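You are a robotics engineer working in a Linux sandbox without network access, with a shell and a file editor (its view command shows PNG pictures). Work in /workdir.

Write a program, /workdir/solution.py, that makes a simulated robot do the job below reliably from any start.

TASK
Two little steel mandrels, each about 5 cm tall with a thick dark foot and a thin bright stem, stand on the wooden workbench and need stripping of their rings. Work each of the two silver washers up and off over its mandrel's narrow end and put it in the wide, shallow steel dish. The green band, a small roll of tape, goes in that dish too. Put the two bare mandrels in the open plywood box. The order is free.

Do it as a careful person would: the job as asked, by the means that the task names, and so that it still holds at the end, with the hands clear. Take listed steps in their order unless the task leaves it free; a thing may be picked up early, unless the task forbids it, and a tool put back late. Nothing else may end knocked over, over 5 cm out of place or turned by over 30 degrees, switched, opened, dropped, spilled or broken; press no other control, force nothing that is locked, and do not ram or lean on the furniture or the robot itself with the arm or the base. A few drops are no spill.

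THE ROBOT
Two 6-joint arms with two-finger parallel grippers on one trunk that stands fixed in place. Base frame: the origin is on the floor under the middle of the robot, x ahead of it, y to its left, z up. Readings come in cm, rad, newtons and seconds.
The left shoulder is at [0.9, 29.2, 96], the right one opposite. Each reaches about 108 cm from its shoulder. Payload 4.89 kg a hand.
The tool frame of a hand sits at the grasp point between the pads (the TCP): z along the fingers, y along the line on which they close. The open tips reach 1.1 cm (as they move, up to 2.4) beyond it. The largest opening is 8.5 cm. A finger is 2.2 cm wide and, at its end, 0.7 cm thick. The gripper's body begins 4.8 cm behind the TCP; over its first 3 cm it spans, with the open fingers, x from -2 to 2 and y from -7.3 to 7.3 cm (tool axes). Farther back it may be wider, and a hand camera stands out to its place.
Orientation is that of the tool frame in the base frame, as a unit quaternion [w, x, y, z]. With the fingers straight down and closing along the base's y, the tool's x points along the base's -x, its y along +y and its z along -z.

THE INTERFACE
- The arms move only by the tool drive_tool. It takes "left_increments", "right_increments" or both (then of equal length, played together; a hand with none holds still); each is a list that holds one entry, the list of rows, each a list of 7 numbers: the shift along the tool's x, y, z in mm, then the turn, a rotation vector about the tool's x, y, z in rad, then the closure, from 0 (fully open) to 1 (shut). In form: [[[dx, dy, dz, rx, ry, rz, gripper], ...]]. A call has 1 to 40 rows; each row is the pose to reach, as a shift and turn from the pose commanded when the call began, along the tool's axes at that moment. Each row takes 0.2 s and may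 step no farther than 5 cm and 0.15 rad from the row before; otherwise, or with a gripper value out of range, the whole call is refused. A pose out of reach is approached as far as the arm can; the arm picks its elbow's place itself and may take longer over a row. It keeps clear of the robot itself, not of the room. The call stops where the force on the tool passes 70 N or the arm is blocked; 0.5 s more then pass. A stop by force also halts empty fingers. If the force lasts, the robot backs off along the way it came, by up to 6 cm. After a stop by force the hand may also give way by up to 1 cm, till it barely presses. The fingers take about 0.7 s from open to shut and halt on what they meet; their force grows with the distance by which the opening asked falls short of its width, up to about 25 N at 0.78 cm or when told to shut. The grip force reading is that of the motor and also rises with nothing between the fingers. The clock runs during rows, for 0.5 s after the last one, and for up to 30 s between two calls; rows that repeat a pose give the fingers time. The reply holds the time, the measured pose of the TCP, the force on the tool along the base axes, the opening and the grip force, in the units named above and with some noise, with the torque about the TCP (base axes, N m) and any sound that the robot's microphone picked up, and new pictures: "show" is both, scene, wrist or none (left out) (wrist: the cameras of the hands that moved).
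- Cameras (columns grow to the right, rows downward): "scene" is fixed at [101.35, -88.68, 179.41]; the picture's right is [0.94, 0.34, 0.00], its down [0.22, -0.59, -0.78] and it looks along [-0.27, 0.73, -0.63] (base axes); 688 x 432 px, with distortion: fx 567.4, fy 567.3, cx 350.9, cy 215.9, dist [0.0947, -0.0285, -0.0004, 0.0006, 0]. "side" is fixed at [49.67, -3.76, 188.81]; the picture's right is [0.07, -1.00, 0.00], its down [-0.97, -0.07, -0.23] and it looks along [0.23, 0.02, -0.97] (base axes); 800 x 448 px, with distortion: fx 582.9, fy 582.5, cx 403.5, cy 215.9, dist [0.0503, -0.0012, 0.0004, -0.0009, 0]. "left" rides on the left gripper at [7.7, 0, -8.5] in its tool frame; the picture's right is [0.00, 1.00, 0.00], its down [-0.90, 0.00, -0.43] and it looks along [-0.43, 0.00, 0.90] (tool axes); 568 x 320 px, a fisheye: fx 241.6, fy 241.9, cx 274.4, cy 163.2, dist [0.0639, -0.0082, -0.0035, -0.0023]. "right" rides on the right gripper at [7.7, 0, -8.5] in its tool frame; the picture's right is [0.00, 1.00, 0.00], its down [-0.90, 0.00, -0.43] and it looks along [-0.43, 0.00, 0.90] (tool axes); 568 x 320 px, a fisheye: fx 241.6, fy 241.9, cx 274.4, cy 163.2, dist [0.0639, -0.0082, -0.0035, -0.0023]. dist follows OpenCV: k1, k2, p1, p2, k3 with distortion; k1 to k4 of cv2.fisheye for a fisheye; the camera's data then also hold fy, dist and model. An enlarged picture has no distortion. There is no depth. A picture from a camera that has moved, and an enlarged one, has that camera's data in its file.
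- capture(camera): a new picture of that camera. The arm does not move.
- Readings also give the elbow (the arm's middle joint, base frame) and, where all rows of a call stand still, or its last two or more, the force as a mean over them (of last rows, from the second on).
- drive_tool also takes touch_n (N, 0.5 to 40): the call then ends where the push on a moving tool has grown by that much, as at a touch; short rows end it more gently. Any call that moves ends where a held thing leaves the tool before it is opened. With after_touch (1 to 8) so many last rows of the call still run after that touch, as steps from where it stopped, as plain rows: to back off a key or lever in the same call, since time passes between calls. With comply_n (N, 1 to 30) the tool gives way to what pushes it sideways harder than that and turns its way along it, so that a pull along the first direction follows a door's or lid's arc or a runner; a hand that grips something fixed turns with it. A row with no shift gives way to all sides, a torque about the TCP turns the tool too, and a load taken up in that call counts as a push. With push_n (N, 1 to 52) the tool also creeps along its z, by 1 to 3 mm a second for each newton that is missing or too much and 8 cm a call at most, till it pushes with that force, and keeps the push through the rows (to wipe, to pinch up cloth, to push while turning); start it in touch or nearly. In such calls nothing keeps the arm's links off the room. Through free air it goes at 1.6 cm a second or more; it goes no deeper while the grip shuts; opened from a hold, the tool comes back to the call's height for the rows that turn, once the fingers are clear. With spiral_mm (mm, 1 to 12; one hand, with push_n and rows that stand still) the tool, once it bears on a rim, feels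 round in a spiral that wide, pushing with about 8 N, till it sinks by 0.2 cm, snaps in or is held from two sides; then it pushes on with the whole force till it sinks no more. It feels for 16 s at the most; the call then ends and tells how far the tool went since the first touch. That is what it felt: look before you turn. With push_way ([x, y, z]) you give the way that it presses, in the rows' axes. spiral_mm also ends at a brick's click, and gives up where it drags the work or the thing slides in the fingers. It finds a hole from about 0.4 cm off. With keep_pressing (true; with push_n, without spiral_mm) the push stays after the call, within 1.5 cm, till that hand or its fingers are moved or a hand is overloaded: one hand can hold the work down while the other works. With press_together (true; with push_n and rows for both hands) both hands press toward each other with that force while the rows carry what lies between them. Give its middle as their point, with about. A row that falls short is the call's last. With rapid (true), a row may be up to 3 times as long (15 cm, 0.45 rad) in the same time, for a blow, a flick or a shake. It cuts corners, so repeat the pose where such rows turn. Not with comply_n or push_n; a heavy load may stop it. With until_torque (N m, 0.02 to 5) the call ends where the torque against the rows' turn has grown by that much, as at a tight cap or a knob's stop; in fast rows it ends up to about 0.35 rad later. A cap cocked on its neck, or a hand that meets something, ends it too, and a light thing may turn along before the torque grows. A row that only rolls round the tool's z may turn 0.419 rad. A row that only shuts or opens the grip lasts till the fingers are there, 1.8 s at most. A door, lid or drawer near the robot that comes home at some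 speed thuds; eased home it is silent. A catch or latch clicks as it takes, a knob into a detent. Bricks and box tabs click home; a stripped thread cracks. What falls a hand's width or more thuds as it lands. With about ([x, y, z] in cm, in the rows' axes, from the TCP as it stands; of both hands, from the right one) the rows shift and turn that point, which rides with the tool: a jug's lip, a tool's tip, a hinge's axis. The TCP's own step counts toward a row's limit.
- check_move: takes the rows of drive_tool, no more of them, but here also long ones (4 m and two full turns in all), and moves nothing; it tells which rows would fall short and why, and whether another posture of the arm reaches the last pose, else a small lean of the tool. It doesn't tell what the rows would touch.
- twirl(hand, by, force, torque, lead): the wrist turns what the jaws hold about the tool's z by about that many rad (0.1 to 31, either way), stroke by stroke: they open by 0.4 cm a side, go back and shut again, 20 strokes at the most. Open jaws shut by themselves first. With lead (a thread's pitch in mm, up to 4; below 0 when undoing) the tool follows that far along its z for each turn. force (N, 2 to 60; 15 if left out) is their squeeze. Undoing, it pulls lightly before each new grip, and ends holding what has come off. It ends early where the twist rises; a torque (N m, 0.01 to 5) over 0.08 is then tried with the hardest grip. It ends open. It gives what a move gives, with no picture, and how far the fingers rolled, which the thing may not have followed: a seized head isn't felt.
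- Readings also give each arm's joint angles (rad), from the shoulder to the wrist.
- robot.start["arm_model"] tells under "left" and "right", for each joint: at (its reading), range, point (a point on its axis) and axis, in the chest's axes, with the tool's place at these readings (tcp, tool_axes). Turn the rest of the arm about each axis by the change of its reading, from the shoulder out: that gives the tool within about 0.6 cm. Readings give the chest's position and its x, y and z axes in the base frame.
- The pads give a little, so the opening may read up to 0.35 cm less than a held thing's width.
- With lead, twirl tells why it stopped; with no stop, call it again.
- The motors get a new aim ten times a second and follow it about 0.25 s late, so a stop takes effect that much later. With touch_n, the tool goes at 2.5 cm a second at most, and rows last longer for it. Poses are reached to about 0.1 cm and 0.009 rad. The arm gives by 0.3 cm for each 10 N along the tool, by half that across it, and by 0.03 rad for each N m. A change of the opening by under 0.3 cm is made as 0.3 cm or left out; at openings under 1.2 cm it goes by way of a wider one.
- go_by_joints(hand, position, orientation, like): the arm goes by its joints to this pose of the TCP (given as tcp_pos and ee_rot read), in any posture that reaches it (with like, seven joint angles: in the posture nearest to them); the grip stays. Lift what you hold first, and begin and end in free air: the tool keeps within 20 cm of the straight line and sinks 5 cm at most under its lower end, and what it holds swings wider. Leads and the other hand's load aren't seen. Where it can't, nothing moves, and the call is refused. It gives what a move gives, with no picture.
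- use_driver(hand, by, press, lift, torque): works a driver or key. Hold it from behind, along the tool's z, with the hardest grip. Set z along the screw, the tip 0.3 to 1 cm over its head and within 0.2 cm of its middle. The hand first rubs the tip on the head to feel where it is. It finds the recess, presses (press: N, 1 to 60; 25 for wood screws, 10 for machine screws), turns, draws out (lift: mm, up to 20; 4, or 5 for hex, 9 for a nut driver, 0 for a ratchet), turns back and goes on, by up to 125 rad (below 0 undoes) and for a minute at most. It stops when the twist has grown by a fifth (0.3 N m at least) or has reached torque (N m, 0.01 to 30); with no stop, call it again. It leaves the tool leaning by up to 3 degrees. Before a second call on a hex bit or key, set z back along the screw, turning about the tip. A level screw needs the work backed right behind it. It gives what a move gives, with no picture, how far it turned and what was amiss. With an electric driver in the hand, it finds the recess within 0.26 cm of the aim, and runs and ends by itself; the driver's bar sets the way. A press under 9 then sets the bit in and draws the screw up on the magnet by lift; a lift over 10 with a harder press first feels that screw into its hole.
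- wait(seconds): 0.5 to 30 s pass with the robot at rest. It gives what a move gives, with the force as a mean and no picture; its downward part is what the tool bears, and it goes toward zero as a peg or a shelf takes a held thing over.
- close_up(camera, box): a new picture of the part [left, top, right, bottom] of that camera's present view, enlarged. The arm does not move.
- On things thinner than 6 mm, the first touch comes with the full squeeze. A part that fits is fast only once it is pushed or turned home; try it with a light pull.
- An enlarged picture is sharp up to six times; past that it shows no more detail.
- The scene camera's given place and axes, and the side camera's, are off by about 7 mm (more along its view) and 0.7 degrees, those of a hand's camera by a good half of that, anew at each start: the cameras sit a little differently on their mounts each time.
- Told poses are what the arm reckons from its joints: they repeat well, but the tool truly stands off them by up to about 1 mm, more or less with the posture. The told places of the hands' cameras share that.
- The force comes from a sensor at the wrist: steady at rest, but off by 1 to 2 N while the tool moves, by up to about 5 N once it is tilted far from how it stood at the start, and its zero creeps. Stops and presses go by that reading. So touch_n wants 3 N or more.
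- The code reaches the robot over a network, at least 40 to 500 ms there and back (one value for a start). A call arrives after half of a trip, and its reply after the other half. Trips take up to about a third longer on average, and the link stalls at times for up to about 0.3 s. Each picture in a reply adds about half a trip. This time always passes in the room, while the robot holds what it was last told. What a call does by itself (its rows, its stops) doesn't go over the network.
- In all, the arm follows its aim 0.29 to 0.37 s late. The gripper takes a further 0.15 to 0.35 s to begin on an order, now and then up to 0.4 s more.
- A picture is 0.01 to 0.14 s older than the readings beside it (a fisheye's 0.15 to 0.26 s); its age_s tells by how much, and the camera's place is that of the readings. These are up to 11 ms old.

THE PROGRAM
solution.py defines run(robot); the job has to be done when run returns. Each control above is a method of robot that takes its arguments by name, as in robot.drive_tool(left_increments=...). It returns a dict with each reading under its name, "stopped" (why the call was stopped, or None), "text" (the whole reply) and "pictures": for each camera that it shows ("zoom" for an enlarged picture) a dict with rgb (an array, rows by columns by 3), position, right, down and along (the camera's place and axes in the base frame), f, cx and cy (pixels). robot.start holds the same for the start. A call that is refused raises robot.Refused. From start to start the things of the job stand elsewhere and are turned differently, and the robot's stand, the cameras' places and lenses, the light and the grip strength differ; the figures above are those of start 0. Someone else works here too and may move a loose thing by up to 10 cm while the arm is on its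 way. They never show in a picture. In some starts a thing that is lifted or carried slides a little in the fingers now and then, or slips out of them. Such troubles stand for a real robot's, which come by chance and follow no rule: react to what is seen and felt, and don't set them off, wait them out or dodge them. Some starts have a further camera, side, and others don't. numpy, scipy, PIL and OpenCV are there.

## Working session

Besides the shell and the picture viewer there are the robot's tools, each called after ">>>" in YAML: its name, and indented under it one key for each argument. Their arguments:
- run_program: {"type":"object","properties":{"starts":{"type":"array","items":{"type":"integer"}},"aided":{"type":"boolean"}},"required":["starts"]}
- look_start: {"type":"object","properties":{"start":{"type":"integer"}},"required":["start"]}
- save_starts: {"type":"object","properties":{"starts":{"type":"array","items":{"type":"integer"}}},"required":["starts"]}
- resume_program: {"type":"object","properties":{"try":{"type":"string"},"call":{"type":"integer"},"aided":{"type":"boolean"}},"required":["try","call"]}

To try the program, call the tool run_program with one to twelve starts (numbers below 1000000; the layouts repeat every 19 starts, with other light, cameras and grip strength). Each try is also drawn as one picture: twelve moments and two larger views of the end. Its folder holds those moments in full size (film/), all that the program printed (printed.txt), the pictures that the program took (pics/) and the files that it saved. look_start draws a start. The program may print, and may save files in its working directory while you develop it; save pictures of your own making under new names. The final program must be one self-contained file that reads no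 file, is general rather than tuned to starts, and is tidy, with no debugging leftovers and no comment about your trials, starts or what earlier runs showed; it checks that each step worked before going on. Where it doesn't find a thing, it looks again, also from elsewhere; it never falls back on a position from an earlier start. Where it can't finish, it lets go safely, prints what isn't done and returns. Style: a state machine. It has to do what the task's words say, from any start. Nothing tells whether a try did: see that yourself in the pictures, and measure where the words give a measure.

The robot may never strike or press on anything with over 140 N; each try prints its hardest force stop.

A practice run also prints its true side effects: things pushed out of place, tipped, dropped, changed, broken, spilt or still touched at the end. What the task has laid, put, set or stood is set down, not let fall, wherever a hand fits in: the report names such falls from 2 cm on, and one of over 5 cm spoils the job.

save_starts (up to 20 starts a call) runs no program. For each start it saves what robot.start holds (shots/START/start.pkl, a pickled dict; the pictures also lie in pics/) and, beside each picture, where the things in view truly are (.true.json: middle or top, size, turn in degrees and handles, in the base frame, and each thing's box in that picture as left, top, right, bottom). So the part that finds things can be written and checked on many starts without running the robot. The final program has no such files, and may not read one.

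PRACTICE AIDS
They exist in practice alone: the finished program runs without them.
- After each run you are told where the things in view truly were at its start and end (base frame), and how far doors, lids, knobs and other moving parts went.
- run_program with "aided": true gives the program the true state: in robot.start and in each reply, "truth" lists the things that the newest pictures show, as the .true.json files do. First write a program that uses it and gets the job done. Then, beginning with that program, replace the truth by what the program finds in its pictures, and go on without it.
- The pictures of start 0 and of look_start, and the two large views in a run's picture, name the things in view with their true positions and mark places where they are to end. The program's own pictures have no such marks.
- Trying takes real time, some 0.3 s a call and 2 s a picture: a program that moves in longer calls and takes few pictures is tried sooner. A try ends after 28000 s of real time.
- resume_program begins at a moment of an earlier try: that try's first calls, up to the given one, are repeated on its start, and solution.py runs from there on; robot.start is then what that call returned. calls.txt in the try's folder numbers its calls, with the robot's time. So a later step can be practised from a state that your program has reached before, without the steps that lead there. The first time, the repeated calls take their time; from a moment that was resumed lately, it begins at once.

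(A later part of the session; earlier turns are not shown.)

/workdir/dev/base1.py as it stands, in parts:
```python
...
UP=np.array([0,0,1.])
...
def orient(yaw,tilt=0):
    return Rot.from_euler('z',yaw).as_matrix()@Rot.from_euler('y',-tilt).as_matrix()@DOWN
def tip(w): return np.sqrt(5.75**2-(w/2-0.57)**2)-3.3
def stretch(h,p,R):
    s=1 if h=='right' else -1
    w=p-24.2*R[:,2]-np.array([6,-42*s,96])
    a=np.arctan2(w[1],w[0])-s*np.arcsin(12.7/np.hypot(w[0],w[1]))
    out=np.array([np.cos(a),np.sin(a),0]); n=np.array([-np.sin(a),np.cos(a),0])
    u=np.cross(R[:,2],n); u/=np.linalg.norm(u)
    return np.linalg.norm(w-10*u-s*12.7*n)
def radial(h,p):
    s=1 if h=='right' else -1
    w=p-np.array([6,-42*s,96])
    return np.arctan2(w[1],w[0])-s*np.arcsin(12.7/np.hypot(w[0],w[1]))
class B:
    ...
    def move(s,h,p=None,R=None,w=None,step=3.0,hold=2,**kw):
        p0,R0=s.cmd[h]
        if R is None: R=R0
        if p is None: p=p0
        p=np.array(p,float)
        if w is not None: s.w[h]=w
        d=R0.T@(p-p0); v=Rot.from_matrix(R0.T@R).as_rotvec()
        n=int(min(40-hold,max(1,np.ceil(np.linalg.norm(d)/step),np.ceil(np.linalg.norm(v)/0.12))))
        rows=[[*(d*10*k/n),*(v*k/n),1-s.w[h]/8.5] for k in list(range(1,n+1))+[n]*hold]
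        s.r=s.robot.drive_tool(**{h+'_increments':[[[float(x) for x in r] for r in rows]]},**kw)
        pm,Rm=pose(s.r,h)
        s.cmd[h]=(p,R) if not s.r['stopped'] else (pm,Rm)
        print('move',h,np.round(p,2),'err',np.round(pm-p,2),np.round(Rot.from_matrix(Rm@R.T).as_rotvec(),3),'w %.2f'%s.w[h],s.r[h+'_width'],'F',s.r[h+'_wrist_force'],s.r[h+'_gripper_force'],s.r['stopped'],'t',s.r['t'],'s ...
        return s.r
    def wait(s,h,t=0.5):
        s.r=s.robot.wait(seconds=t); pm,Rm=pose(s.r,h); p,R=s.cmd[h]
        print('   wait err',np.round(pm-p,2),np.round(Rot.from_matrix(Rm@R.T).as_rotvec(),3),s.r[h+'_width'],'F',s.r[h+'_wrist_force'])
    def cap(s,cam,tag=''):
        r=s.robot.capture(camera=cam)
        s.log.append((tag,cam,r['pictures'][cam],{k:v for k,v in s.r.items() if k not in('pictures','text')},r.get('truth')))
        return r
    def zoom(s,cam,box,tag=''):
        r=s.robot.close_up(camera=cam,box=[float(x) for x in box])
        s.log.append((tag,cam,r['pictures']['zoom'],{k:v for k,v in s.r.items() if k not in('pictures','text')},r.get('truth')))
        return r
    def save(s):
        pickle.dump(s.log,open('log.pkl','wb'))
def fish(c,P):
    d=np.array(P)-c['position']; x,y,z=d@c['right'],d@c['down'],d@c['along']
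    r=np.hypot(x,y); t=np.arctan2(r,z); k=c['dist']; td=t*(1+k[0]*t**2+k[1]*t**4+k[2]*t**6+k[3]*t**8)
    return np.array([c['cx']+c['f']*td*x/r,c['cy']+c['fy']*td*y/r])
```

View /workdir/view/a.png

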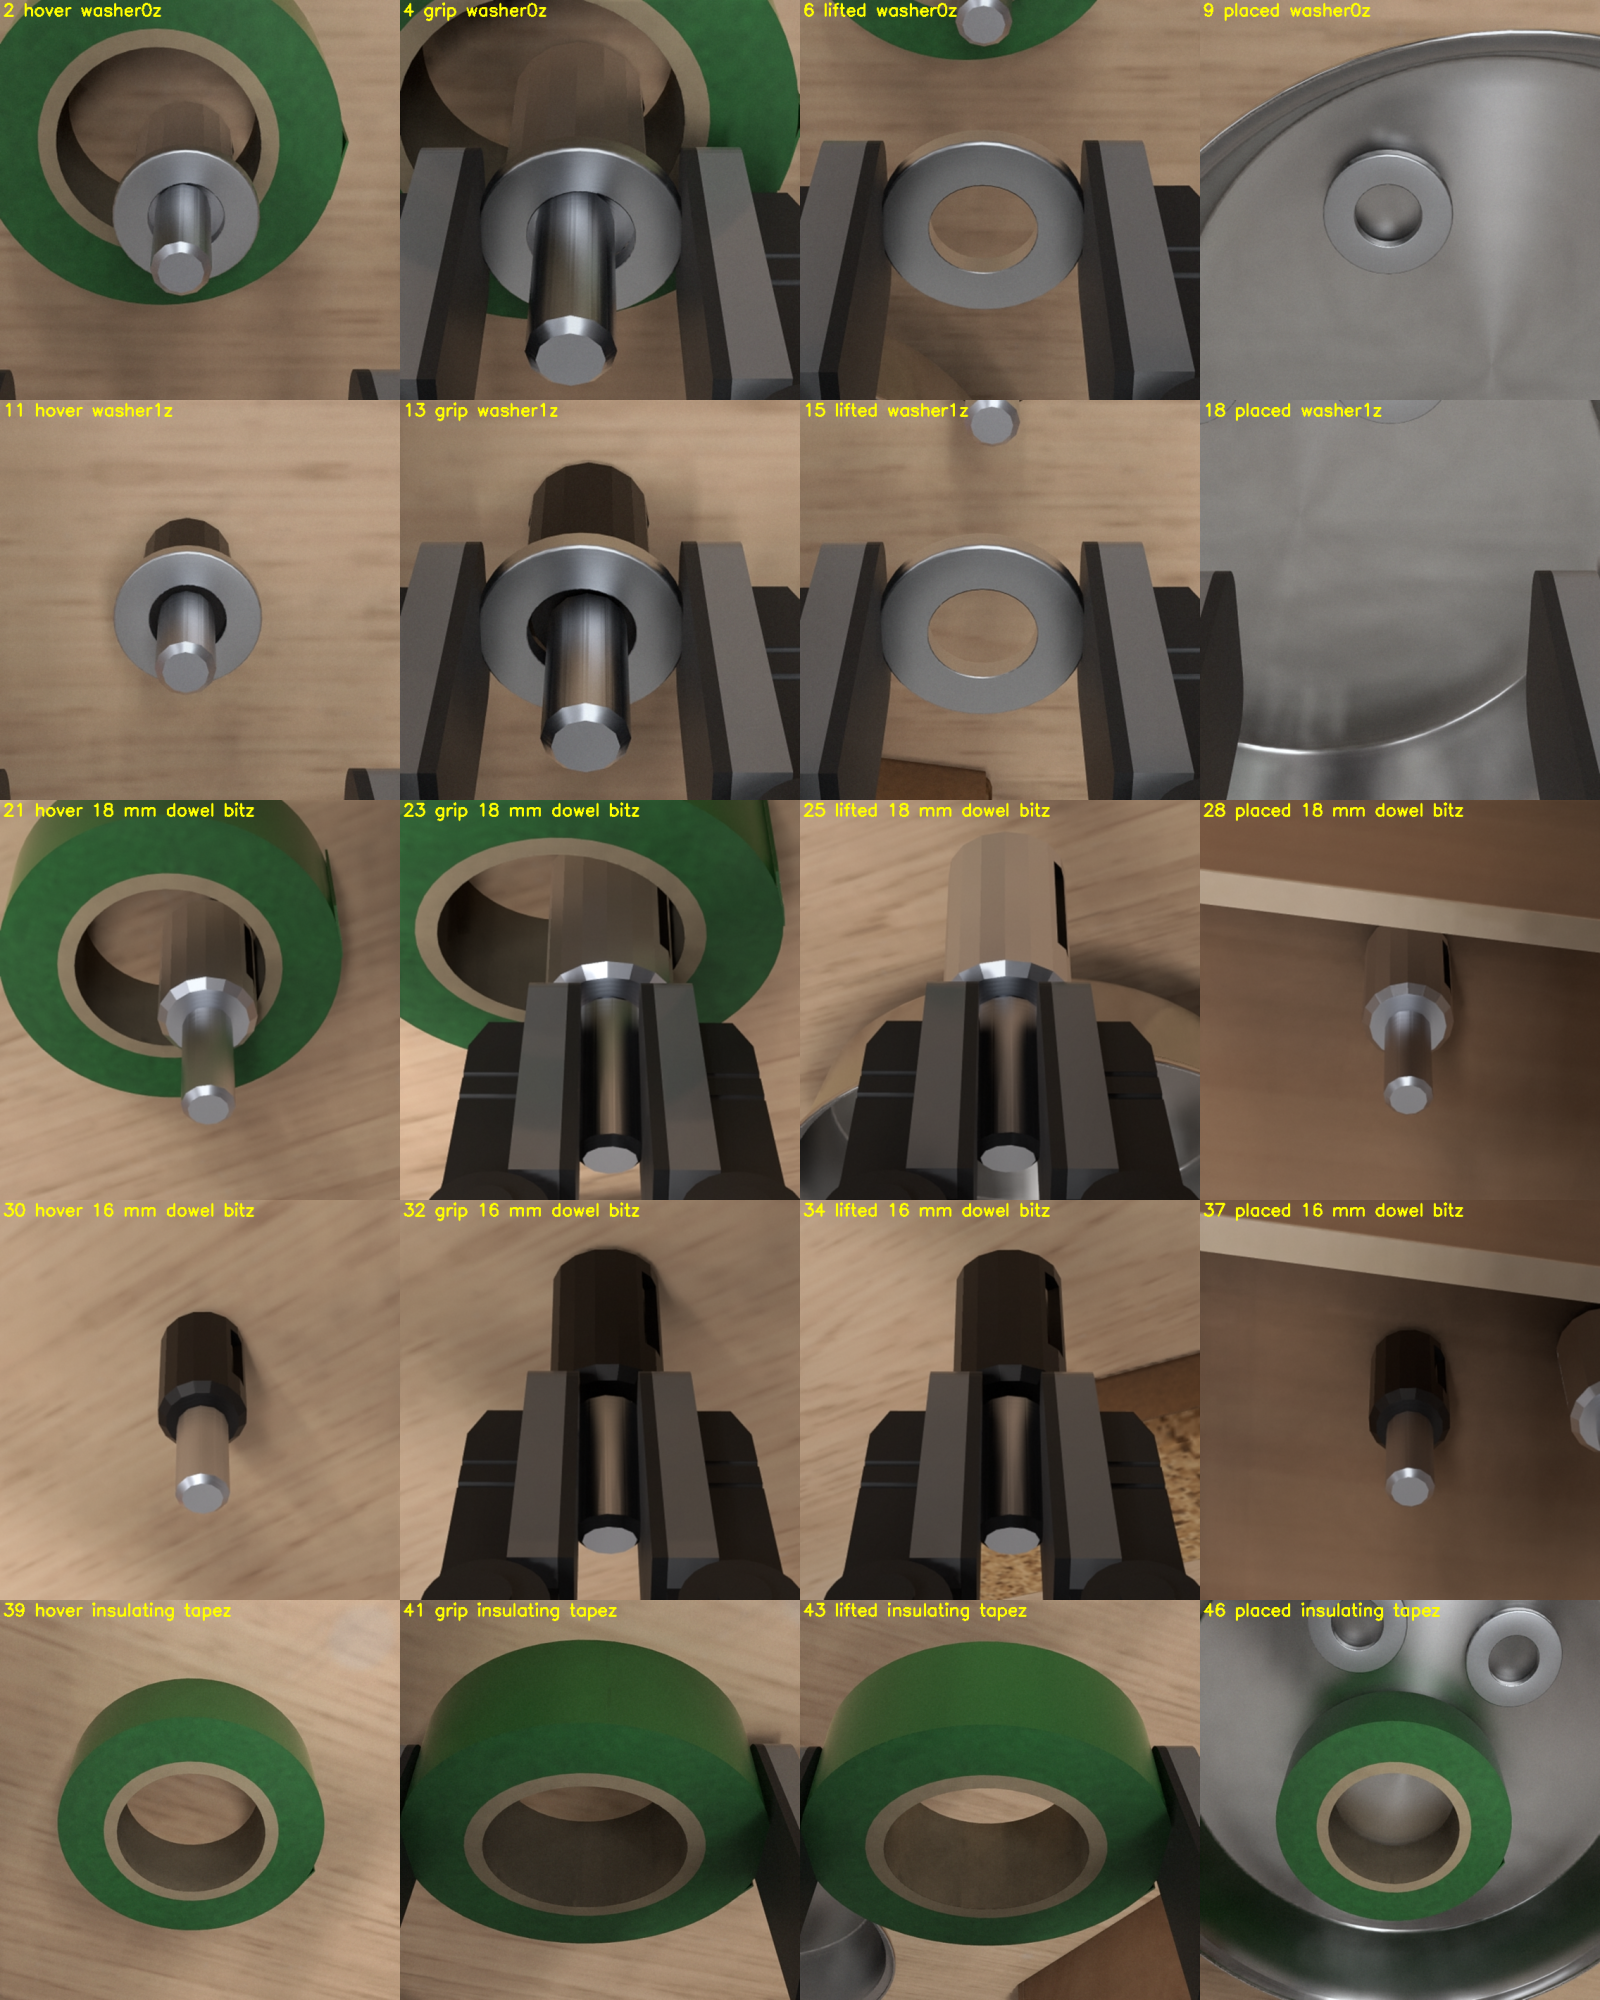

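View /workdir/view/b.png

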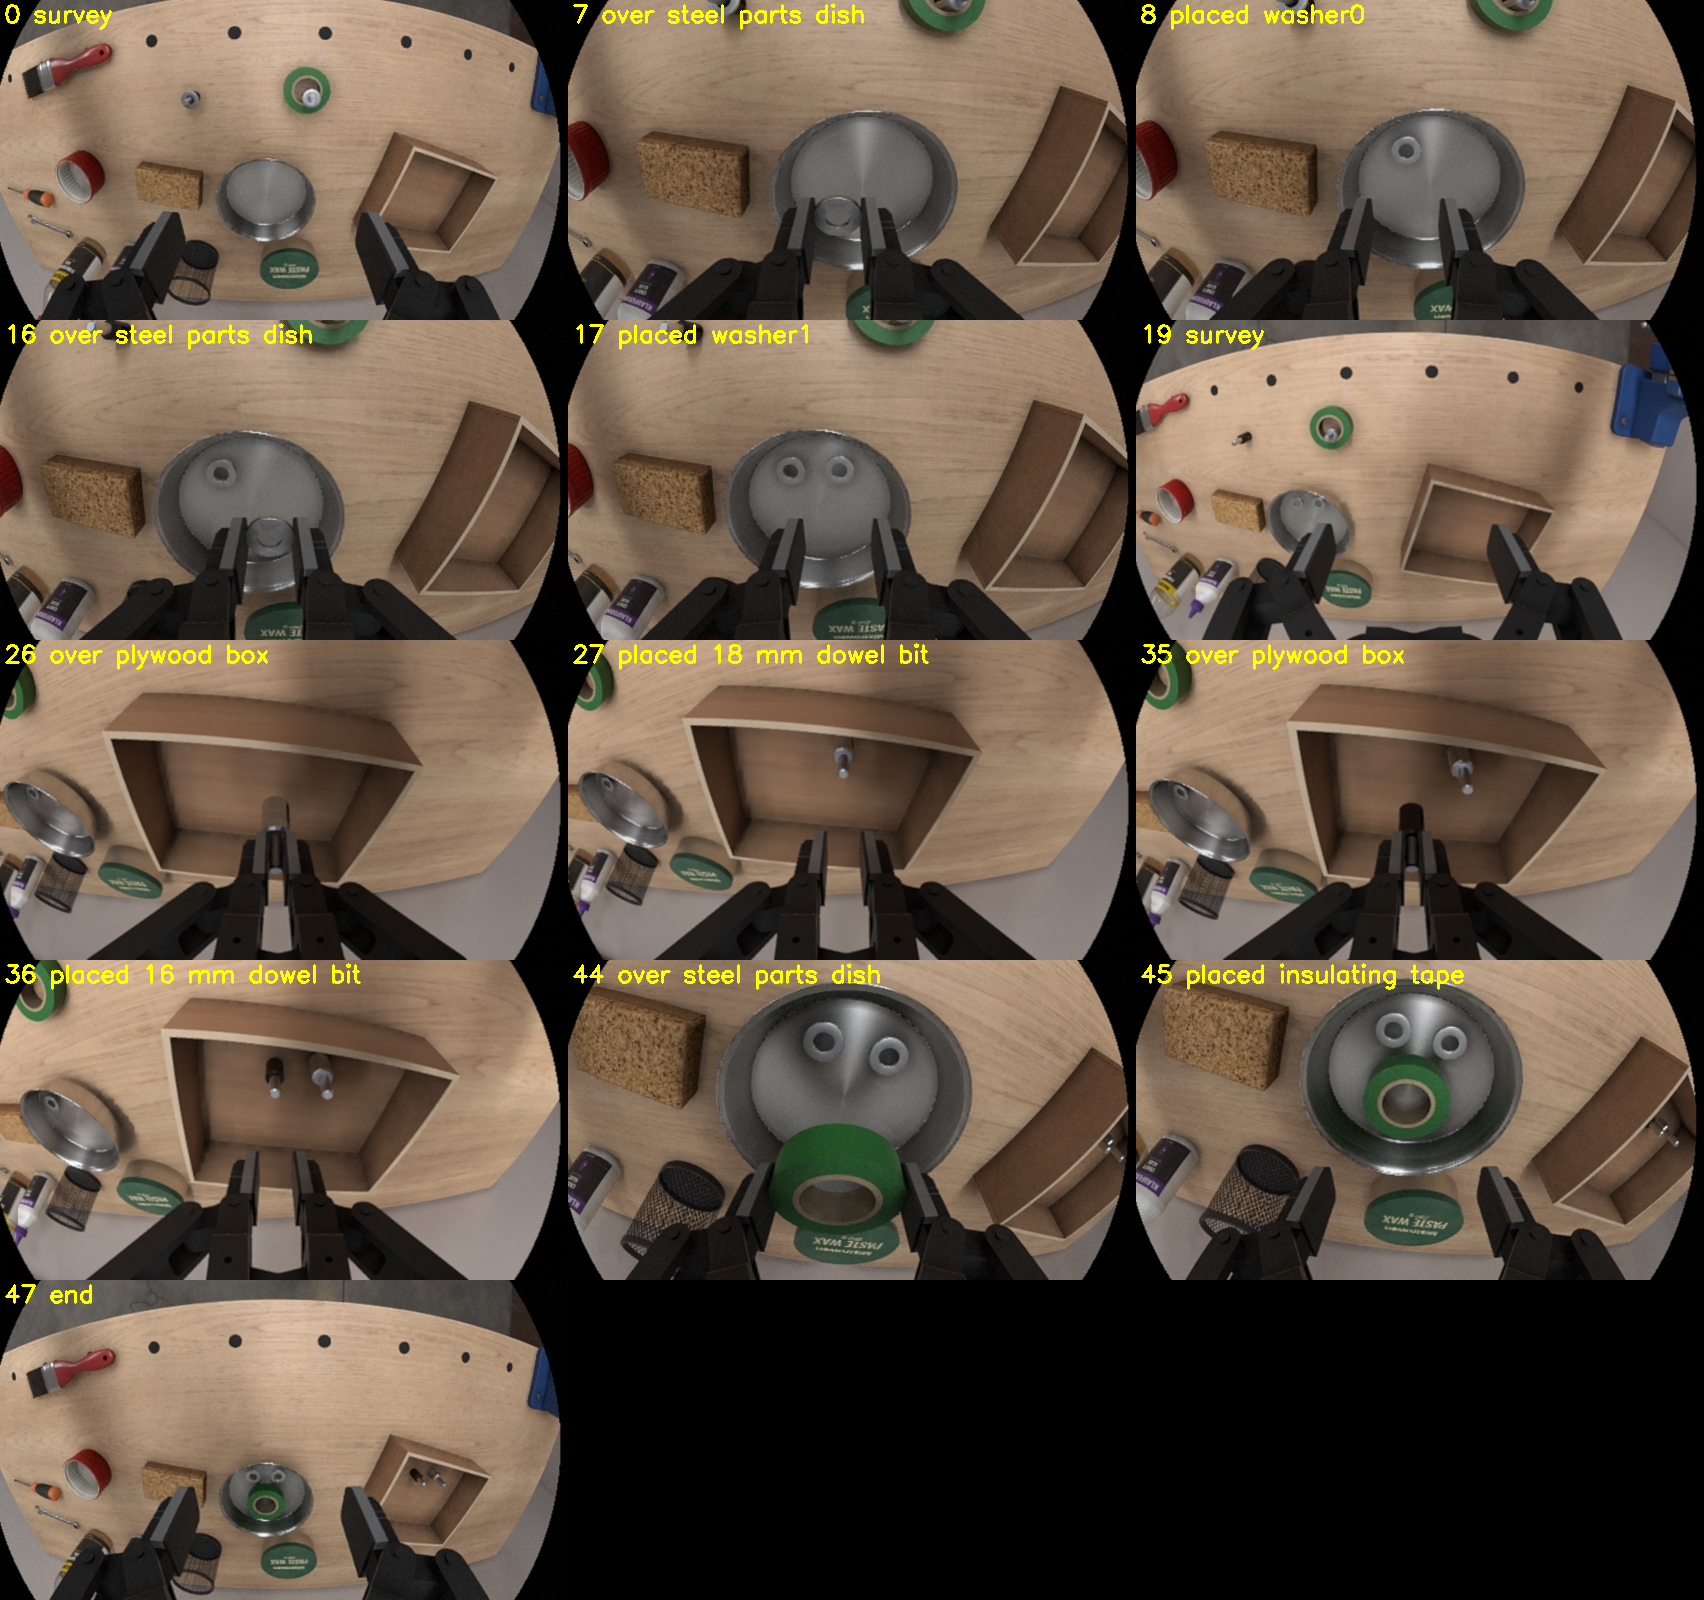

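```bash
cd /workdir; sed -i "s/,\[k for k in s.r if k not in s.robot.start and 'joints allow' not in k\] or '')/,[(k,s.r[k]) for k in s.r if k not in s.robot.start and 'joints allow' not in k and 'mean force' not in k and 'stopped in' not in k] or '')/; s/s.r\['stopped'\],'t'/(s.r['stopped'] or '')[:110],'t'/" dev/base1.py
cat > dev/aided1.py <<'EOF'
def things(r):
    T=r['truth']
    if isinstance(T,dict): T=T.get('things',T)
    return T
def run(robot):
    b=B(robot)
    try: body(robot,b)
    except Exception as e:
        import traceback; traceback.print_exc(); print('EXC',e)
    b.save()
    print('\n'*3+'.'*1500)
    print('SUMMARY',EV)
EV=[]
def body(robot,b):
    K={}; TL={}; held=[None]
    def upd(r):
        ws=[t for t in things(r) if t['name']=='washer']
        names={}
        if 'washer0' not in K:
            ws.sort(key=lambda t:-t['centre'][1])
            for i,t in enumerate(ws): names[id(t)]='washer%d'%i
        else:
            import itertools
            best=min(itertools.permutations(['washer0','washer1'],len(ws)),key=lambda pm:sum(np.linalg.norm(K[n]-t['centre'])**.5 for n,t in zip(pm,ws)))
            for n,t in zip(best,ws): names[id(t)]=n
        for t in things(r):
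            if 'size' not in t: continue
            c=np.array(t['centre']); n=names.get(id(t),t['name'])
            if n in K and np.linalg.norm(K[n]-c)>0.35:
                print('   MOVED',n,K[n].round(1),c,'tilt',t['tilt'],'held' if n==held[0] else '')
                if n!=held[0]: EV.append(('moved',n,K[n].round(1).tolist(),c.tolist(),t['tilt'],b.r['t']))
            K[n]=c; TL[n]=t['tilt']
    upd(robot.start)
    def look(h,name,tag):
        r=b.cap(h,tag); upd(r)
        if name:
            u=fish(r['pictures'][h],K[name]); s=45 if 'tape' not in name else 70
            u=np.clip(u,s,[568-s,320-s])
            b.zoom(h,[u[0]-s,u[1]-s,u[0]+s,u[1]+s],tag+'z')
    def mv(h,*a,**k):
        r=b.move(h,*a,**k)
        if r['stopped'] and 'changed by as much' not in r['stopped']: EV.append((r['stopped'],held[0],r[h+'_tcp_pos'],r['t'])); return False
        return True
    def transfer(h,name,dz,wopen,wgrip,dest,off,floor):
        def spot():
            d=K[dest].copy(); a=radial(h,d)
            return d+Rot.from_euler('z',a).apply([off[0],off[1],0])
        for tilt in (0,0.17,0.35,0.52):
            ok=True
            for c in (K[name],spot()):
                R=orient(radial(h,c),tilt)
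                if stretch(h,np.array([c[0],c[1],98.5])-R[:,2]*2.3,R)>80.3: ok=False
            if ok: break
        for i in range(3):
            c=K[name].copy(); R=orient(radial(h,c),tilt)
            g=c+UP*dz-R[:,2]*tip(wgrip)
            mv(h,g+UP*6,R,w=wopen)
            look(h,name,'hover '+name)
            if np.linalg.norm(K[name]-c)<0.25: break
        if TL[name]>10: EV.append(('tilted',name)); return True
        mv(h,g+UP*2.5,step=1); look(h,name,'near '+name)
        if np.linalg.norm(K[name]-c)>0.3: mv(h,g+UP*6); return False
        mv(h,g,step=0.6,touch_n=5)
        mv(h,w=max(0,wgrip-1.0),hold=5); held[0]=name
        def lost():
            p=b.cmd[h][0].copy(); p[2]=max(p[2],100); b.wait(h,2); mv(h,p,w=wopen); look(h,None,'lost'); look(h,name,'lost '+name); held[0]=None
            EV.append(('fell',name,K[name].tolist(),TL[name]))
            return np.linalg.norm((K[name]-K[dest])[:2])<6
        if not mv(h,g+UP*3,step=0.4): return lost()
        if not mv(h,g+UP*7.5,step=1): return lost()
        K[name]=c+UP*7.5
        look(h,name,'lifted '+name)
        rel=K[name]-c-UP*7.5
        if np.linalg.norm(rel)>0.2: EV.append(('slid',name,rel.round(1).tolist(),TL[name]))
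        for i in range(3):
            d=K[dest].copy(); s=spot(); R=orient(radial(h,s),tilt)
            q=np.array([s[0],s[1],c[2]+dz+floor])-R[:,2]*tip(wgrip)
            if not mv(h,[q[0],q[1],g[2]+7.5],R,step=2): return lost()
            K[name]=np.array([s[0],s[1],c[2]+7.5]); k0=K[name].copy()
            look(h,name,'over '+dest)
            if np.linalg.norm(K[name]-k0)>0.25: EV.append(('slid2',name,(K[name]-k0).round(1).tolist(),TL[name]))
            if np.linalg.norm(K[dest]-d)<0.5: break
        if not mv(h,q+UP*1.2,step=1): return lost()
        if not mv(h,q-UP*1.2,step=0.2,touch_n=4,hold=0): return lost()
        mv(h,b.cmd[h][0]+UP*0.1,w=wgrip+1.0,hold=4)
        K[name]=np.array([s[0],s[1],90.])
        mv(h,b.cmd[h][0]+UP*8,step=1)
        look(h,name,'placed '+name); held[0]=None
        return True
    def tr(*a):
        for i in range(3):
            if transfer(*a): return
    for h in ('left','right'):
        b.zoom(h,[130,180,420,300],'fing8')
    mv('left',[50,40,118],w=3.8,hold=4); b.zoom('left',[200,180,350,300],'fing4'); b.cap('left','park')
    mv('right',[68,-8,114],orient(0),w=3.8); b.zoom('right',[200,180,350,300],'fing4'); look('right',None,'survey')
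    b.zoom('right',[110,20,290,200],'tile'); b.zoom('right',[260,20,440,200],'tile')
    tr('right','washer0',-0.6,3.8,2.4,'steel parts dish',(-3.3,-1.8),-0.8) if K['steel parts dish'][1]<10 else 0
    tr('right','washer1',-0.6,3.8,2.4,'steel parts dish',(-3.3,1.8),-0.5)
    mv('right',[55,-40,118],orient(0))
    mv('left',[72,8,114],orient(0)); look('left',None,'survey')
    tr('left','18 mm dowel bit',0.7,3,0.85,'plywood box',(-5,1.8),0.5)
    tr('left','16 mm dowel bit',0.6,3,0.85,'plywood box',(-5,-1.8),0.5)
    tr('left','insulating tape',-0.4,7.4,6.2,'steel parts dish',(1,0),1.4)
    mv('left',[72,5,112],orient(0)); look('left',None,'end')
EOF
cat dev/base1.py dev/aided1.py > solution.py
```

```text
(no output)
```

>>> run_program:
  starts: [1,2,3,4,5,6,7,8,9,10]
  aided: true

```text
start 1: the program ran to its end; ended at 159 s after 120 calls; force stops 0; side effects: none; picture: runs/004_start1/film.png
truly, at the start (base frame, cm): washer middle [72.0, -8.0, 90.9], turned 180.0 degrees; steel parts dish middle [87.0, -13.0, 90.1], turned 180.0 degrees; washer middle [72.0, -24.0, 90.5], turned 180.0 degrees; insulating tape middle [71.2, -8.5, 88.9], turned 180.0 degrees; 18 mm dowel bit middle [71.9, -8.0, 90.5], turned 180.0 degrees; plywood box middle [83.8, 15.4, 91.1], turned -165.0 degrees; 16 mm dowel bit middle [72.0, -24.0, 90.2], turned -180.0 degrees; vice jaw middle [58.5, 47.0, 95.0], slid to -0.0 (shut 0.0, open 8.0); vice screw bar middle [51.0, 47.0, 92.6], turned to -0.0 degrees (shut 0.0, open 200.0); oil brush middle [65.0, -48.0, 88.8], turned -84.0 degrees
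truly, at the end (base frame, cm): washer middle [84.2, -15.4, 89.5], turned 176.0 degrees; steel parts dish middle [87.0, -13.0, 90.1], turned -180.0 degrees; washer middle [83.5, -11.9, 89.5], turned -176.0 degrees; insulating tape middle [88.0, -13.4, 90.3], turned -178.0 degrees; 18 mm dowel bit middle [79.3, 18.0, 91.0], turned -161.0 degrees; plywood box middle [83.8, 15.4, 91.1], turned -165.0 degrees; 16 mm dowel bit middle [78.4, 14.5, 90.7], turned -153.0 degrees; oil brush middle [65.0, -48.0, 88.8], turned -84.0 degrees; wax tin lid middle [103.0, -10.0, 91.8], turned -180.0 degrees; tin of paste wax middle [103.0, -10.0, 90.0], turned -180.0 degrees; oil dish middle [84.0, -48.0, 90.3], turned 180.0 degrees; sanding block middle [86.0, -30.0, 89.5], turned -100.0 degrees
truly, parts that move: vice jaw slides from 0 (shut) to 80 (open) mm: -0 at the start, -0 to -0 on the way, -0 at the end; vice screw bar turns from 0 (shut) to 200 (open) degrees: -0 at the start, -0 to -0 on the way, -0 at the end
.05 97.62] err [-0.03  0.01 -0.12] [0.003 0.004 0.003] w 5.20 6.21 F [0.5, -0.2, 0.4] 33.2  t 143.3 str 62.4 
move left [ 87.07 -13.03  97.62] err [-0.01  0.06 -0.07] [ 0.    -0.002  0.001] w 5.20 6.21 F [0.3, -0.1, 0.5] 33.0  t 146.4 str 78.5 
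move left [ 87.07 -13.03  92.72] err [ 0.01  0.02 -0.07] [ 0.    -0.002  0.001] w 5.20 6.21 F [0.3, -0.4, 0.5] 33.7  t 148.7 str 77.5 
move left [ 87.07 -13.03  90.32] err [-0.01  0.02  1.22] [ 0.001 -0.002 -0.001] w 5.20 6.21 F [0.8, -0.1, 1.8] 33.5 stopped in row 9 (left hand): the force on the tool changed by as much as was asked; the commanded pose now li t 151.1 str 77.1 
move left [ 87.06 -13.01  91.64] err [0.   0.01 0.  ] [0. 0. 0.] w 7.20 7.2 F [0.6, -0.3, 0.8] 0.1  t 152.8 str 77.3 
move left [ 87.06 -13.01  99.64] err [0.01 0.02 0.01] [0. 0. 0.] w 7.20 7.2 F [0.7, 0.1, 0.7] 0.1  t 155.5 str 78.9 
move left [ 72.   5. 112.] err [-0.02 -0.1   0.01] [0.    0.004 0.002] w 7.20 7.2 F [0.2, -0.1, -0.3] 0.1  t 158.6 str 76.1 



............................................................................................................................................................................................................................................................................................................................................................................................................................................................................................................................................................................................................................................................................................................................................................................................................................................................................................................................................................................................................................................................................................................................................................................................................................................................................................................................................................................................................................................................................................................................................................
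SUMMARY []

start 2: the program ran to its end; ended at 156 s after 120 calls; force stops 0; side effects: none; picture: runs/004_start2/film.png
truly, at the start (base frame, cm): washer middle [72.0, 2.0, 90.9], turned 180.0 degrees; steel parts dish middle [87.0, -3.0, 90.1], turned 180.0 degrees; washer middle [72.0, -14.0, 90.5], turned 180.0 degrees; insulating tape middle [71.2, 1.5, 88.9], turned 180.0 degrees; 18 mm dowel bit middle [71.9, 1.9, 90.5], turned 180.0 degrees; plywood box middle [76.4, 30.0, 91.1], turned -115.0 degrees; 16 mm dowel bit middle [72.0, -14.0, 90.2], turned 180.0 degrees; oil brush middle [65.0, -38.0, 88.8], turned -84.0 degrees
truly, at the end (base frame, cm): washer middle [84.4, -5.6, 89.5], turned 175.0 degrees; steel parts dish middle [87.0, -3.0, 90.1], turned 180.0 degrees; washer middle [83.3, -2.2, 89.5], turned -177.0 degrees; insulating tape middle [87.9, -3.4, 90.5], turned -179.0 degrees; 18 mm dowel bit middle [71.4, 31.7, 91.0], turned -157.0 degrees; plywood box middle [76.4, 30.0, 91.1], turned -115.0 degrees; 16 mm dowel bit middle [71.6, 28.1, 90.7], turned -148.0 degrees; oil brush middle [65.0, -38.0, 88.8], turned -84.0 degrees; sanding block middle [86.0, -20.0, 89.5], turned -100.0 degrees; wax tin lid middle [103.0, 0.0, 91.8], turned 180.0 degrees; tin of paste wax middle [103.0, 0.0, 90.0], turned 180.0 degrees; oil dish middle [84.0, -38.0, 90.3], turned 180.0 degrees; pen pot middle [103.0, -18.0, 92.9], turned 180.0 degrees
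truly, parts that move: vice jaw slides from 0 (shut) to 80 (open) mm: -0 at the start, -0 to -0 on the way, -0 at the end; vice screw bar turns from 0 (shut) to 200 (open) degrees: -0 at the start, -0 to -0 on the way, -0 at the end
 6.13 F [-0.1, -0.1, 0.3] 21.0  t 140.7 str 61.1 
move left [87.34 -3.13 97.75] err [-0.06 -0.03 -0.12] [-0.001  0.005 -0.001] w 5.20 6.13 F [-0.8, -0.5, 0.6] 21.5  t 143.8 str 77.4 
move left [87.34 -3.13 92.85] err [-0.06 -0.04 -0.11] [-0.001  0.005 -0.001] w 5.20 6.13 F [0.0, -1.4, 1.2] 21.3  t 146.1 str 76.2 
move left [87.34 -3.13 90.45] err [-0.08 -0.04  1.42] [-0.001  0.005 -0.001] w 5.20 6.13 F [-0.3, 0.0, 1.9] 21.3 stopped in row 8 (left hand): the force on the tool changed by as much as was asked; the commanded pose now li t 148.2 str 75.7 
move left [87.26 -3.17 91.97] err [0.02 0.   0.  ] [0. 0. 0.] w 7.20 7.24 F [-0.7, -0.6, 1.0] 0.0  t 150.3 str 76.0 
move left [87.26 -3.17 99.97] err [0.02 0.   0.  ] [0. 0. 0.] w 7.20 7.24 F [0.4, 0.2, 0.9] 0.1  t 153.0 str 78.0 
   MOVED insulating tape [87.9 -3.4 90. ] [87.9 -3.4 90.5] tilt 3 held
move left [ 72.   5. 112.] err [-0.02 -0.02  0.  ] [0.004 0.    0.004] w 7.20 7.24 F [0.0, -1.0, 0.1] 0.1  t 155.8 str 76.1 



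............................................................................................................................................................................................................................................................................................................................................................................................................................................................................................................................................................................................................................................................................................................................................................................................................................................................................................................................................................................................................................................................................................................................................................................................................................................................................................................................................................................................................................................................................................................................................................
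SUMMARY []

start 3: the program ran to its end; ended at 164 s after 120 calls; force stops 0; side effects: none; picture: runs/004_start3/film.png
truly, at the start (base frame, cm): washer middle [77.0, 2.0, 90.9], turned 180.0 degrees; steel parts dish middle [89.0, -2.3, 90.1], turned -8.0 degrees; washer middle [77.0, -14.0, 90.5], turned 180.0 degrees; insulating tape middle [76.2, 1.5, 88.9], turned 180.0 degrees; 18 mm dowel bit middle [76.9, 1.9, 90.5], turned 180.0 degrees; plywood box middle [91.5, 29.5, 91.1], turned -132.0 degrees; 16 mm dowel bit middle [77.0, -14.0, 90.2], turned 180.0 degrees; vice screw bar middle [56.0, 57.0, 92.6], turned to -0.0 degrees (shut 0.0, open 200.0); vice jaw middle [63.5, 57.0, 95.0], slid to -0.0 (shut 0.0, open 8.0)
truly, at the end (base frame, cm): washer middle [86.4, -5.1, 89.5], turned 175.0 degrees; steel parts dish middle [89.0, -2.3, 90.1], turned -8.0 degrees; washer middle [85.3, -1.6, 89.5], turned -178.0 degrees; insulating tape middle [89.9, -2.7, 90.3], turned -180.0 degrees; 18 mm dowel bit middle [86.6, 31.2, 91.0], turned -160.0 degrees; plywood box middle [91.5, 29.5, 91.1], turned -132.0 degrees; 16 mm dowel bit middle [86.4, 27.6, 90.7], turned -151.0 degrees; oil brush middle [70.0, -38.0, 88.8], turned -84.0 degrees; sanding block middle [91.0, -20.0, 89.5], turned -100.0 degrees; wax tin lid middle [108.0, 0.0, 91.8], turned 180.0 degrees; tin of paste wax middle [108.0, 0.0, 90.0], turned 180.0 degrees; oil dish middle [89.0, -38.0, 90.3], turned 180.0 degrees
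truly, parts that move: vice screw bar turns from 0 (shut) to 200 (open) degrees: -0 at the start, -0 to -0 on the way, -0 at the end; vice jaw slides from 0 (shut) to 80 (open) mm: -0 at the start, -0 to -0 on the way, -0 at the end; left side bench drawer slides from 0 (shut) to 385 (open) mm: 0 at the start, 0 to 0 on the way, 0 at the end; right side bench drawer slides from 0 (shut) to 385 (open) mm: 0 at the start, 0 to 0 on the way, 0 at the end
5.6   1.73 97.75] err [ 0.06 -0.03  0.01] [ 0.     0.004 -0.002] w 5.20 6.11 F [1.3, 0.0, -0.8] 29.9  t 148.0 str 65.2 
move left [89.34 -2.43 97.75] err [ 0.07 -0.   -0.03] [-0.004 -0.001  0.005] w 5.20 6.11 F [0.8, 0.1, -0.7] 29.0  t 151.1 str 78.8 
move left [89.34 -2.43 92.85] err [ 0.03  0.02 -0.  ] [-0.006 -0.002  0.005] w 5.20 6.11 F [1.0, -0.1, -0.8] 29.1  t 153.5 str 77.6 
move left [89.34 -2.43 90.45] err [0.08 0.02 1.15] [-0.006 -0.002  0.005] w 5.20 6.11 F [0.7, 0.3, 0.4] 29.5 stopped in row 10 (left hand): the force on the tool changed by as much as was asked; the commanded pose now l t 156.1 str 77.1 
move left [89.42 -2.41 91.7 ] err [-0.02 -0.02  0.  ] [0. 0. 0.] w 7.20 7.2 F [0.9, 0.1, -0.2] 0.1  t 158.2 str 77.3 
move left [89.42 -2.41 99.7 ] err [-0.02 -0.03 -0.03] [0. 0. 0.] w 7.20 7.2 F [0.9, 0.0, -0.2] 0.1  t 161.0 str 79.3 
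move left [ 72.   5. 112.] err [-0.01 -0.08  0.13] [ 0.006  0.004 -0.004] w 7.20 7.2 F [0.4, 0.0, 0.1] 0.0  t 164.1 str 76.1 



............................................................................................................................................................................................................................................................................................................................................................................................................................................................................................................................................................................................................................................................................................................................................................................................................................................................................................................................................................................................................................................................................................................................................................................................................................................................................................................................................................................................................................................................................................................................................................
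SUMMARY []

start 4: the program ran to its end; ended at 209 s after 120 calls; force stops 0; side effects: none; picture: runs/004_start4/film.png
truly, at the start (base frame, cm): washer middle [77.0, 2.0, 90.9], turned 180.0 degrees; steel parts dish middle [90.2, 2.5, 90.1], turned 7.0 degrees; washer middle [77.0, -14.0, 90.5], turned 180.0 degrees; insulating tape middle [76.2, 1.5, 88.9], turned 180.0 degrees; 18 mm dowel bit middle [76.9, 1.9, 90.5], turned 180.0 degrees; plywood box middle [109.3, 35.1, 91.1], turned -148.0 degrees; 16 mm dowel bit middle [77.0, -14.0, 90.2], turned 180.0 degrees
truly, at the end (base frame, cm): washer middle [87.7, -0.4, 89.5], turned 179.0 degrees; steel parts dish middle [90.2, 2.4, 90.1], turned 7.0 degrees; washer middle [86.5, 2.8, 89.5], turned -174.0 degrees; insulating tape middle [91.1, 2.0, 90.5], turned -177.0 degrees; 18 mm dowel bit middle [104.3, 36.5, 91.0], turned -156.0 degrees; plywood box middle [109.3, 35.1, 91.1], turned -148.0 degrees; 16 mm dowel bit middle [104.4, 33.0, 90.7], turned -148.0 degrees; oil brush middle [70.0, -38.0, 88.8], turned -84.0 degrees; sanding block middle [91.0, -20.0, 89.5], turned -100.0 degrees; wax tin lid middle [108.0, 0.0, 91.8], turned 180.0 degrees; tin of paste wax middle [108.0, 0.0, 90.0], turned 180.0 degrees; oil dish middle [89.0, -38.0, 90.3], turned 180.0 degrees
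truly, parts that move: vice screw bar turns from 0 (shut) to 200 (open) degrees: -0 at the start, -0 to -0 on the way, -0 at the end; vice jaw slides from 0 (shut) to 80 (open) mm: -0 at the start, -0 to -0 on the way, -0 at the end; left side bench drawer slides from 0 (shut) to 385 (open) mm: 0 at the start, 0 to 0 on the way, 0 at the end; right side bench drawer slides from 0 (shut) to 385 (open) mm: 0 at the start, 0 to 0 on the way, 0 at the end
.12 F [0.1, 0.6, -0.6] 42.2  t 188.8 str 65.2 
move left [90.54  2.29 97.75] err [-0.01  0.03 -0.05] [ 0.002 -0.002  0.001] w 5.20 6.12 F [0.2, 1.0, 0.0] 41.8  t 193.0 str 77.8 
move left [90.54  2.29 92.85] err [ 0.03 -0.07  0.02] [ 0.002 -0.002  0.001] w 5.20 6.12 F [-0.2, 0.6, -0.3] 42.0  t 196.4 str 76.6 
move left [90.54  2.29 90.45] err [ 0.05 -0.09  1.42] [ 0.002 -0.002  0.001] w 5.20 6.12 F [0.4, 0.8, 1.2] 42.1 stopped in row 8 (left hand): the force on the tool changed by as much as was asked; the commanded pose now li t 199.0 str 76.1 
move left [90.59  2.2  91.97] err [0.   0.02 0.02] [0. 0. 0.] w 7.20 7.19 F [-0.1, 0.5, 0.3] 0.1  t 201.4 str 76.4 
move left [90.59  2.2  99.97] err [-0.01  0.03  0.02] [0. 0. 0.] w 7.20 7.19 F [-0.1, 0.9, 0.1] 0.0  t 204.4 str 78.4 
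   MOVED insulating tape [91.2  2.1 90. ] [91.1  2.  90.5] tilt 3 held
move left [ 72.   5. 112.] err [-0.02  0.18 -0.02] [-0.004 -0.002  0.   ] w 7.20 7.19 F [0.0, 0.2, 0.4] 0.0  t 208.5 str 76.1 



............................................................................................................................................................................................................................................................................................................................................................................................................................................................................................................................................................................................................................................................................................................................................................................................................................................................................................................................................................................................................................................................................................................................................................................................................................................................................................................................................................................................................................................................................................................................................................
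SUMMARY []

start 5: the program ran to its end; ended at 211 s after 120 calls; force stops 0; side effects: none; picture: runs/004_start5/film.png
truly, at the start (base frame, cm): washer middle [72.0, -3.0, 90.9], turned 180.0 degrees; steel parts dish middle [84.0, -3.1, 90.1], turned 94.0 degrees; washer middle [72.0, -19.0, 90.5], turned 180.0 degrees; insulating tape middle [71.2, -3.5, 88.9], turned 180.0 degrees; 18 mm dowel bit middle [71.9, -3.1, 90.5], turned 180.0 degrees; plywood box middle [85.5, 21.8, 91.1], turned 15.0 degrees; 16 mm dowel bit middle [72.0, -19.0, 90.2], turned 180.0 degrees; vice jaw middle [58.5, 52.0, 95.0], slid to -0.0 (shut 0.0, open 8.0); vice screw bar middle [51.0, 52.0, 92.6], turned to -0.0 degrees (shut 0.0, open 200.0); oil brush middle [65.0, -43.0, 88.8], turned -84.0 degrees
truly, at the end (base frame, cm): washer middle [81.4, -5.9, 89.5], turned -179.0 degrees; steel parts dish middle [84.0, -3.1, 90.1], turned 94.0 degrees; washer middle [80.4, -2.3, 89.5], turned -174.0 degrees; insulating tape middle [84.9, -3.4, 90.3], turned -176.0 degrees; 18 mm dowel bit middle [80.7, 24.0, 91.0], turned -160.0 degrees; plywood box middle [85.5, 21.8, 91.1], turned 15.0 degrees; 16 mm dowel bit middle [80.3, 20.4, 90.7], turned -152.0 degrees; oil brush middle [65.0, -43.0, 88.8], turned -84.0 degrees; wax tin lid middle [103.0, -5.0, 91.8], turned 180.0 degrees; tin of paste wax middle [103.0, -5.0, 90.0], turned 180.0 degrees; sanding block middle [86.0, -25.0, 89.5], turned -100.0 degrees; oil dish middle [84.0, -43.0, 90.3], turned 180.0 degrees
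truly, parts that move: vice jaw slides from 0 (shut) to 80 (open) mm: -0 at the start, -0 to -0 on the way, -0 at the end; vice screw bar turns from 0 (shut) to 200 (open) degrees: -0 at the start, -0 to -0 on the way, -0 at the end
2 -3.22 97.75] err [ 0.12 -0.05 -0.03] [0.002 0.005 0.005] w 5.20 6.17 F [-0.4, 0.4, -0.4] 17.6  t 189.7 str 63.7 
move left [84.33 -3.23 97.75] err [ 0.11  0.04 -0.09] [ 0.001 -0.     0.005] w 5.20 6.17 F [-0.8, 1.2, -0.5] 17.2  t 193.9 str 74.9 
move left [84.33 -3.23 92.85] err [ 0.12  0.04 -0.05] [ 0.001 -0.     0.005] w 5.20 6.17 F [-0.4, 0.3, -0.1] 16.9  t 197.7 str 73.7 
move left [84.33 -3.23 90.45] err [0.14 0.05 1.13] [ 0.001 -0.     0.005] w 5.20 6.17 F [0.3, 0.6, 1.1] 17.2 stopped in row 9 (left hand): the force on the tool changed by as much as was asked; the commanded pose now li t 200.3 str 73.2 
move left [84.47 -3.18 91.68] err [ 0.01 -0.01  0.01] [0. 0. 0.] w 7.20 7.19 F [0.1, 0.0, 0.4] 0.0  t 202.8 str 73.5 
move left [84.47 -3.18 99.68] err [-0.03 -0.02  0.03] [0. 0. 0.] w 7.20 7.19 F [0.0, 0.8, -0.2] 0.1  t 205.8 str 75.6 
move left [ 72.   5. 112.] err [ 0.03 -0.06  0.09] [ 0.004  0.004 -0.002] w 7.20 7.19 F [0.0, -0.1, -0.3] 0.1  t 210.0 str 76.1 



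............................................................................................................................................................................................................................................................................................................................................................................................................................................................................................................................................................................................................................................................................................................................................................................................................................................................................................................................................................................................................................................................................................................................................................................................................................................................................................................................................................................................................................................................................................................................................................
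SUMMARY []

start 6: the program ran to its end; ended at 160 s after 120 calls; force stops 0; side effects: none; picture: runs/004_start6/film.png
truly, at the start (base frame, cm): washer middle [72.0, -3.0, 90.9], turned 180.0 degrees; steel parts dish middle [84.2, -6.5, 90.1], turned -175.0 degrees; washer middle [72.0, -19.0, 90.5], turned 180.0 degrees; insulating tape middle [71.2, -3.5, 88.9], turned 180.0 degrees; 18 mm dowel bit middle [71.9, -3.0, 90.5], turned 180.0 degrees; plywood box middle [78.3, 25.4, 91.1], turned -30.0 degrees; 16 mm dowel bit middle [72.0, -19.0, 90.2], turned -180.0 degrees; oil brush middle [65.0, -43.0, 88.8], turned -84.0 degrees
truly, at the end (base frame, cm): washer middle [81.5, -9.2, 89.5], turned 179.0 degrees; steel parts dish middle [84.2, -6.5, 90.1], turned -175.0 degrees; washer middle [80.5, -5.7, 89.5], turned -178.0 degrees; insulating tape middle [85.1, -6.9, 90.3], turned -178.0 degrees; 18 mm dowel bit middle [73.5, 27.5, 91.0], turned -157.0 degrees; plywood box middle [78.3, 25.4, 91.1], turned -30.0 degrees; 16 mm dowel bit middle [73.1, 23.8, 90.7], turned -149.0 degrees; oil brush middle [65.0, -43.0, 88.8], turned -84.0 degrees; wax tin lid middle [103.0, -5.0, 91.8], turned -180.0 degrees; tin of paste wax middle [103.0, -5.0, 90.0], turned -180.0 degrees; sanding block middle [86.0, -25.0, 89.5], turned -100.0 degrees; oil dish middle [84.0, -43.0, 90.3], turned 180.0 degrees
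truly, parts that move: vice jaw slides from 0 (shut) to 80 (open) mm: -0 at the start, -0 to -0 on the way, -0 at the end; vice screw bar turns from 0 (shut) to 200 (open) degrees: -0 at the start, -0 to -0 on the way, -0 at the end
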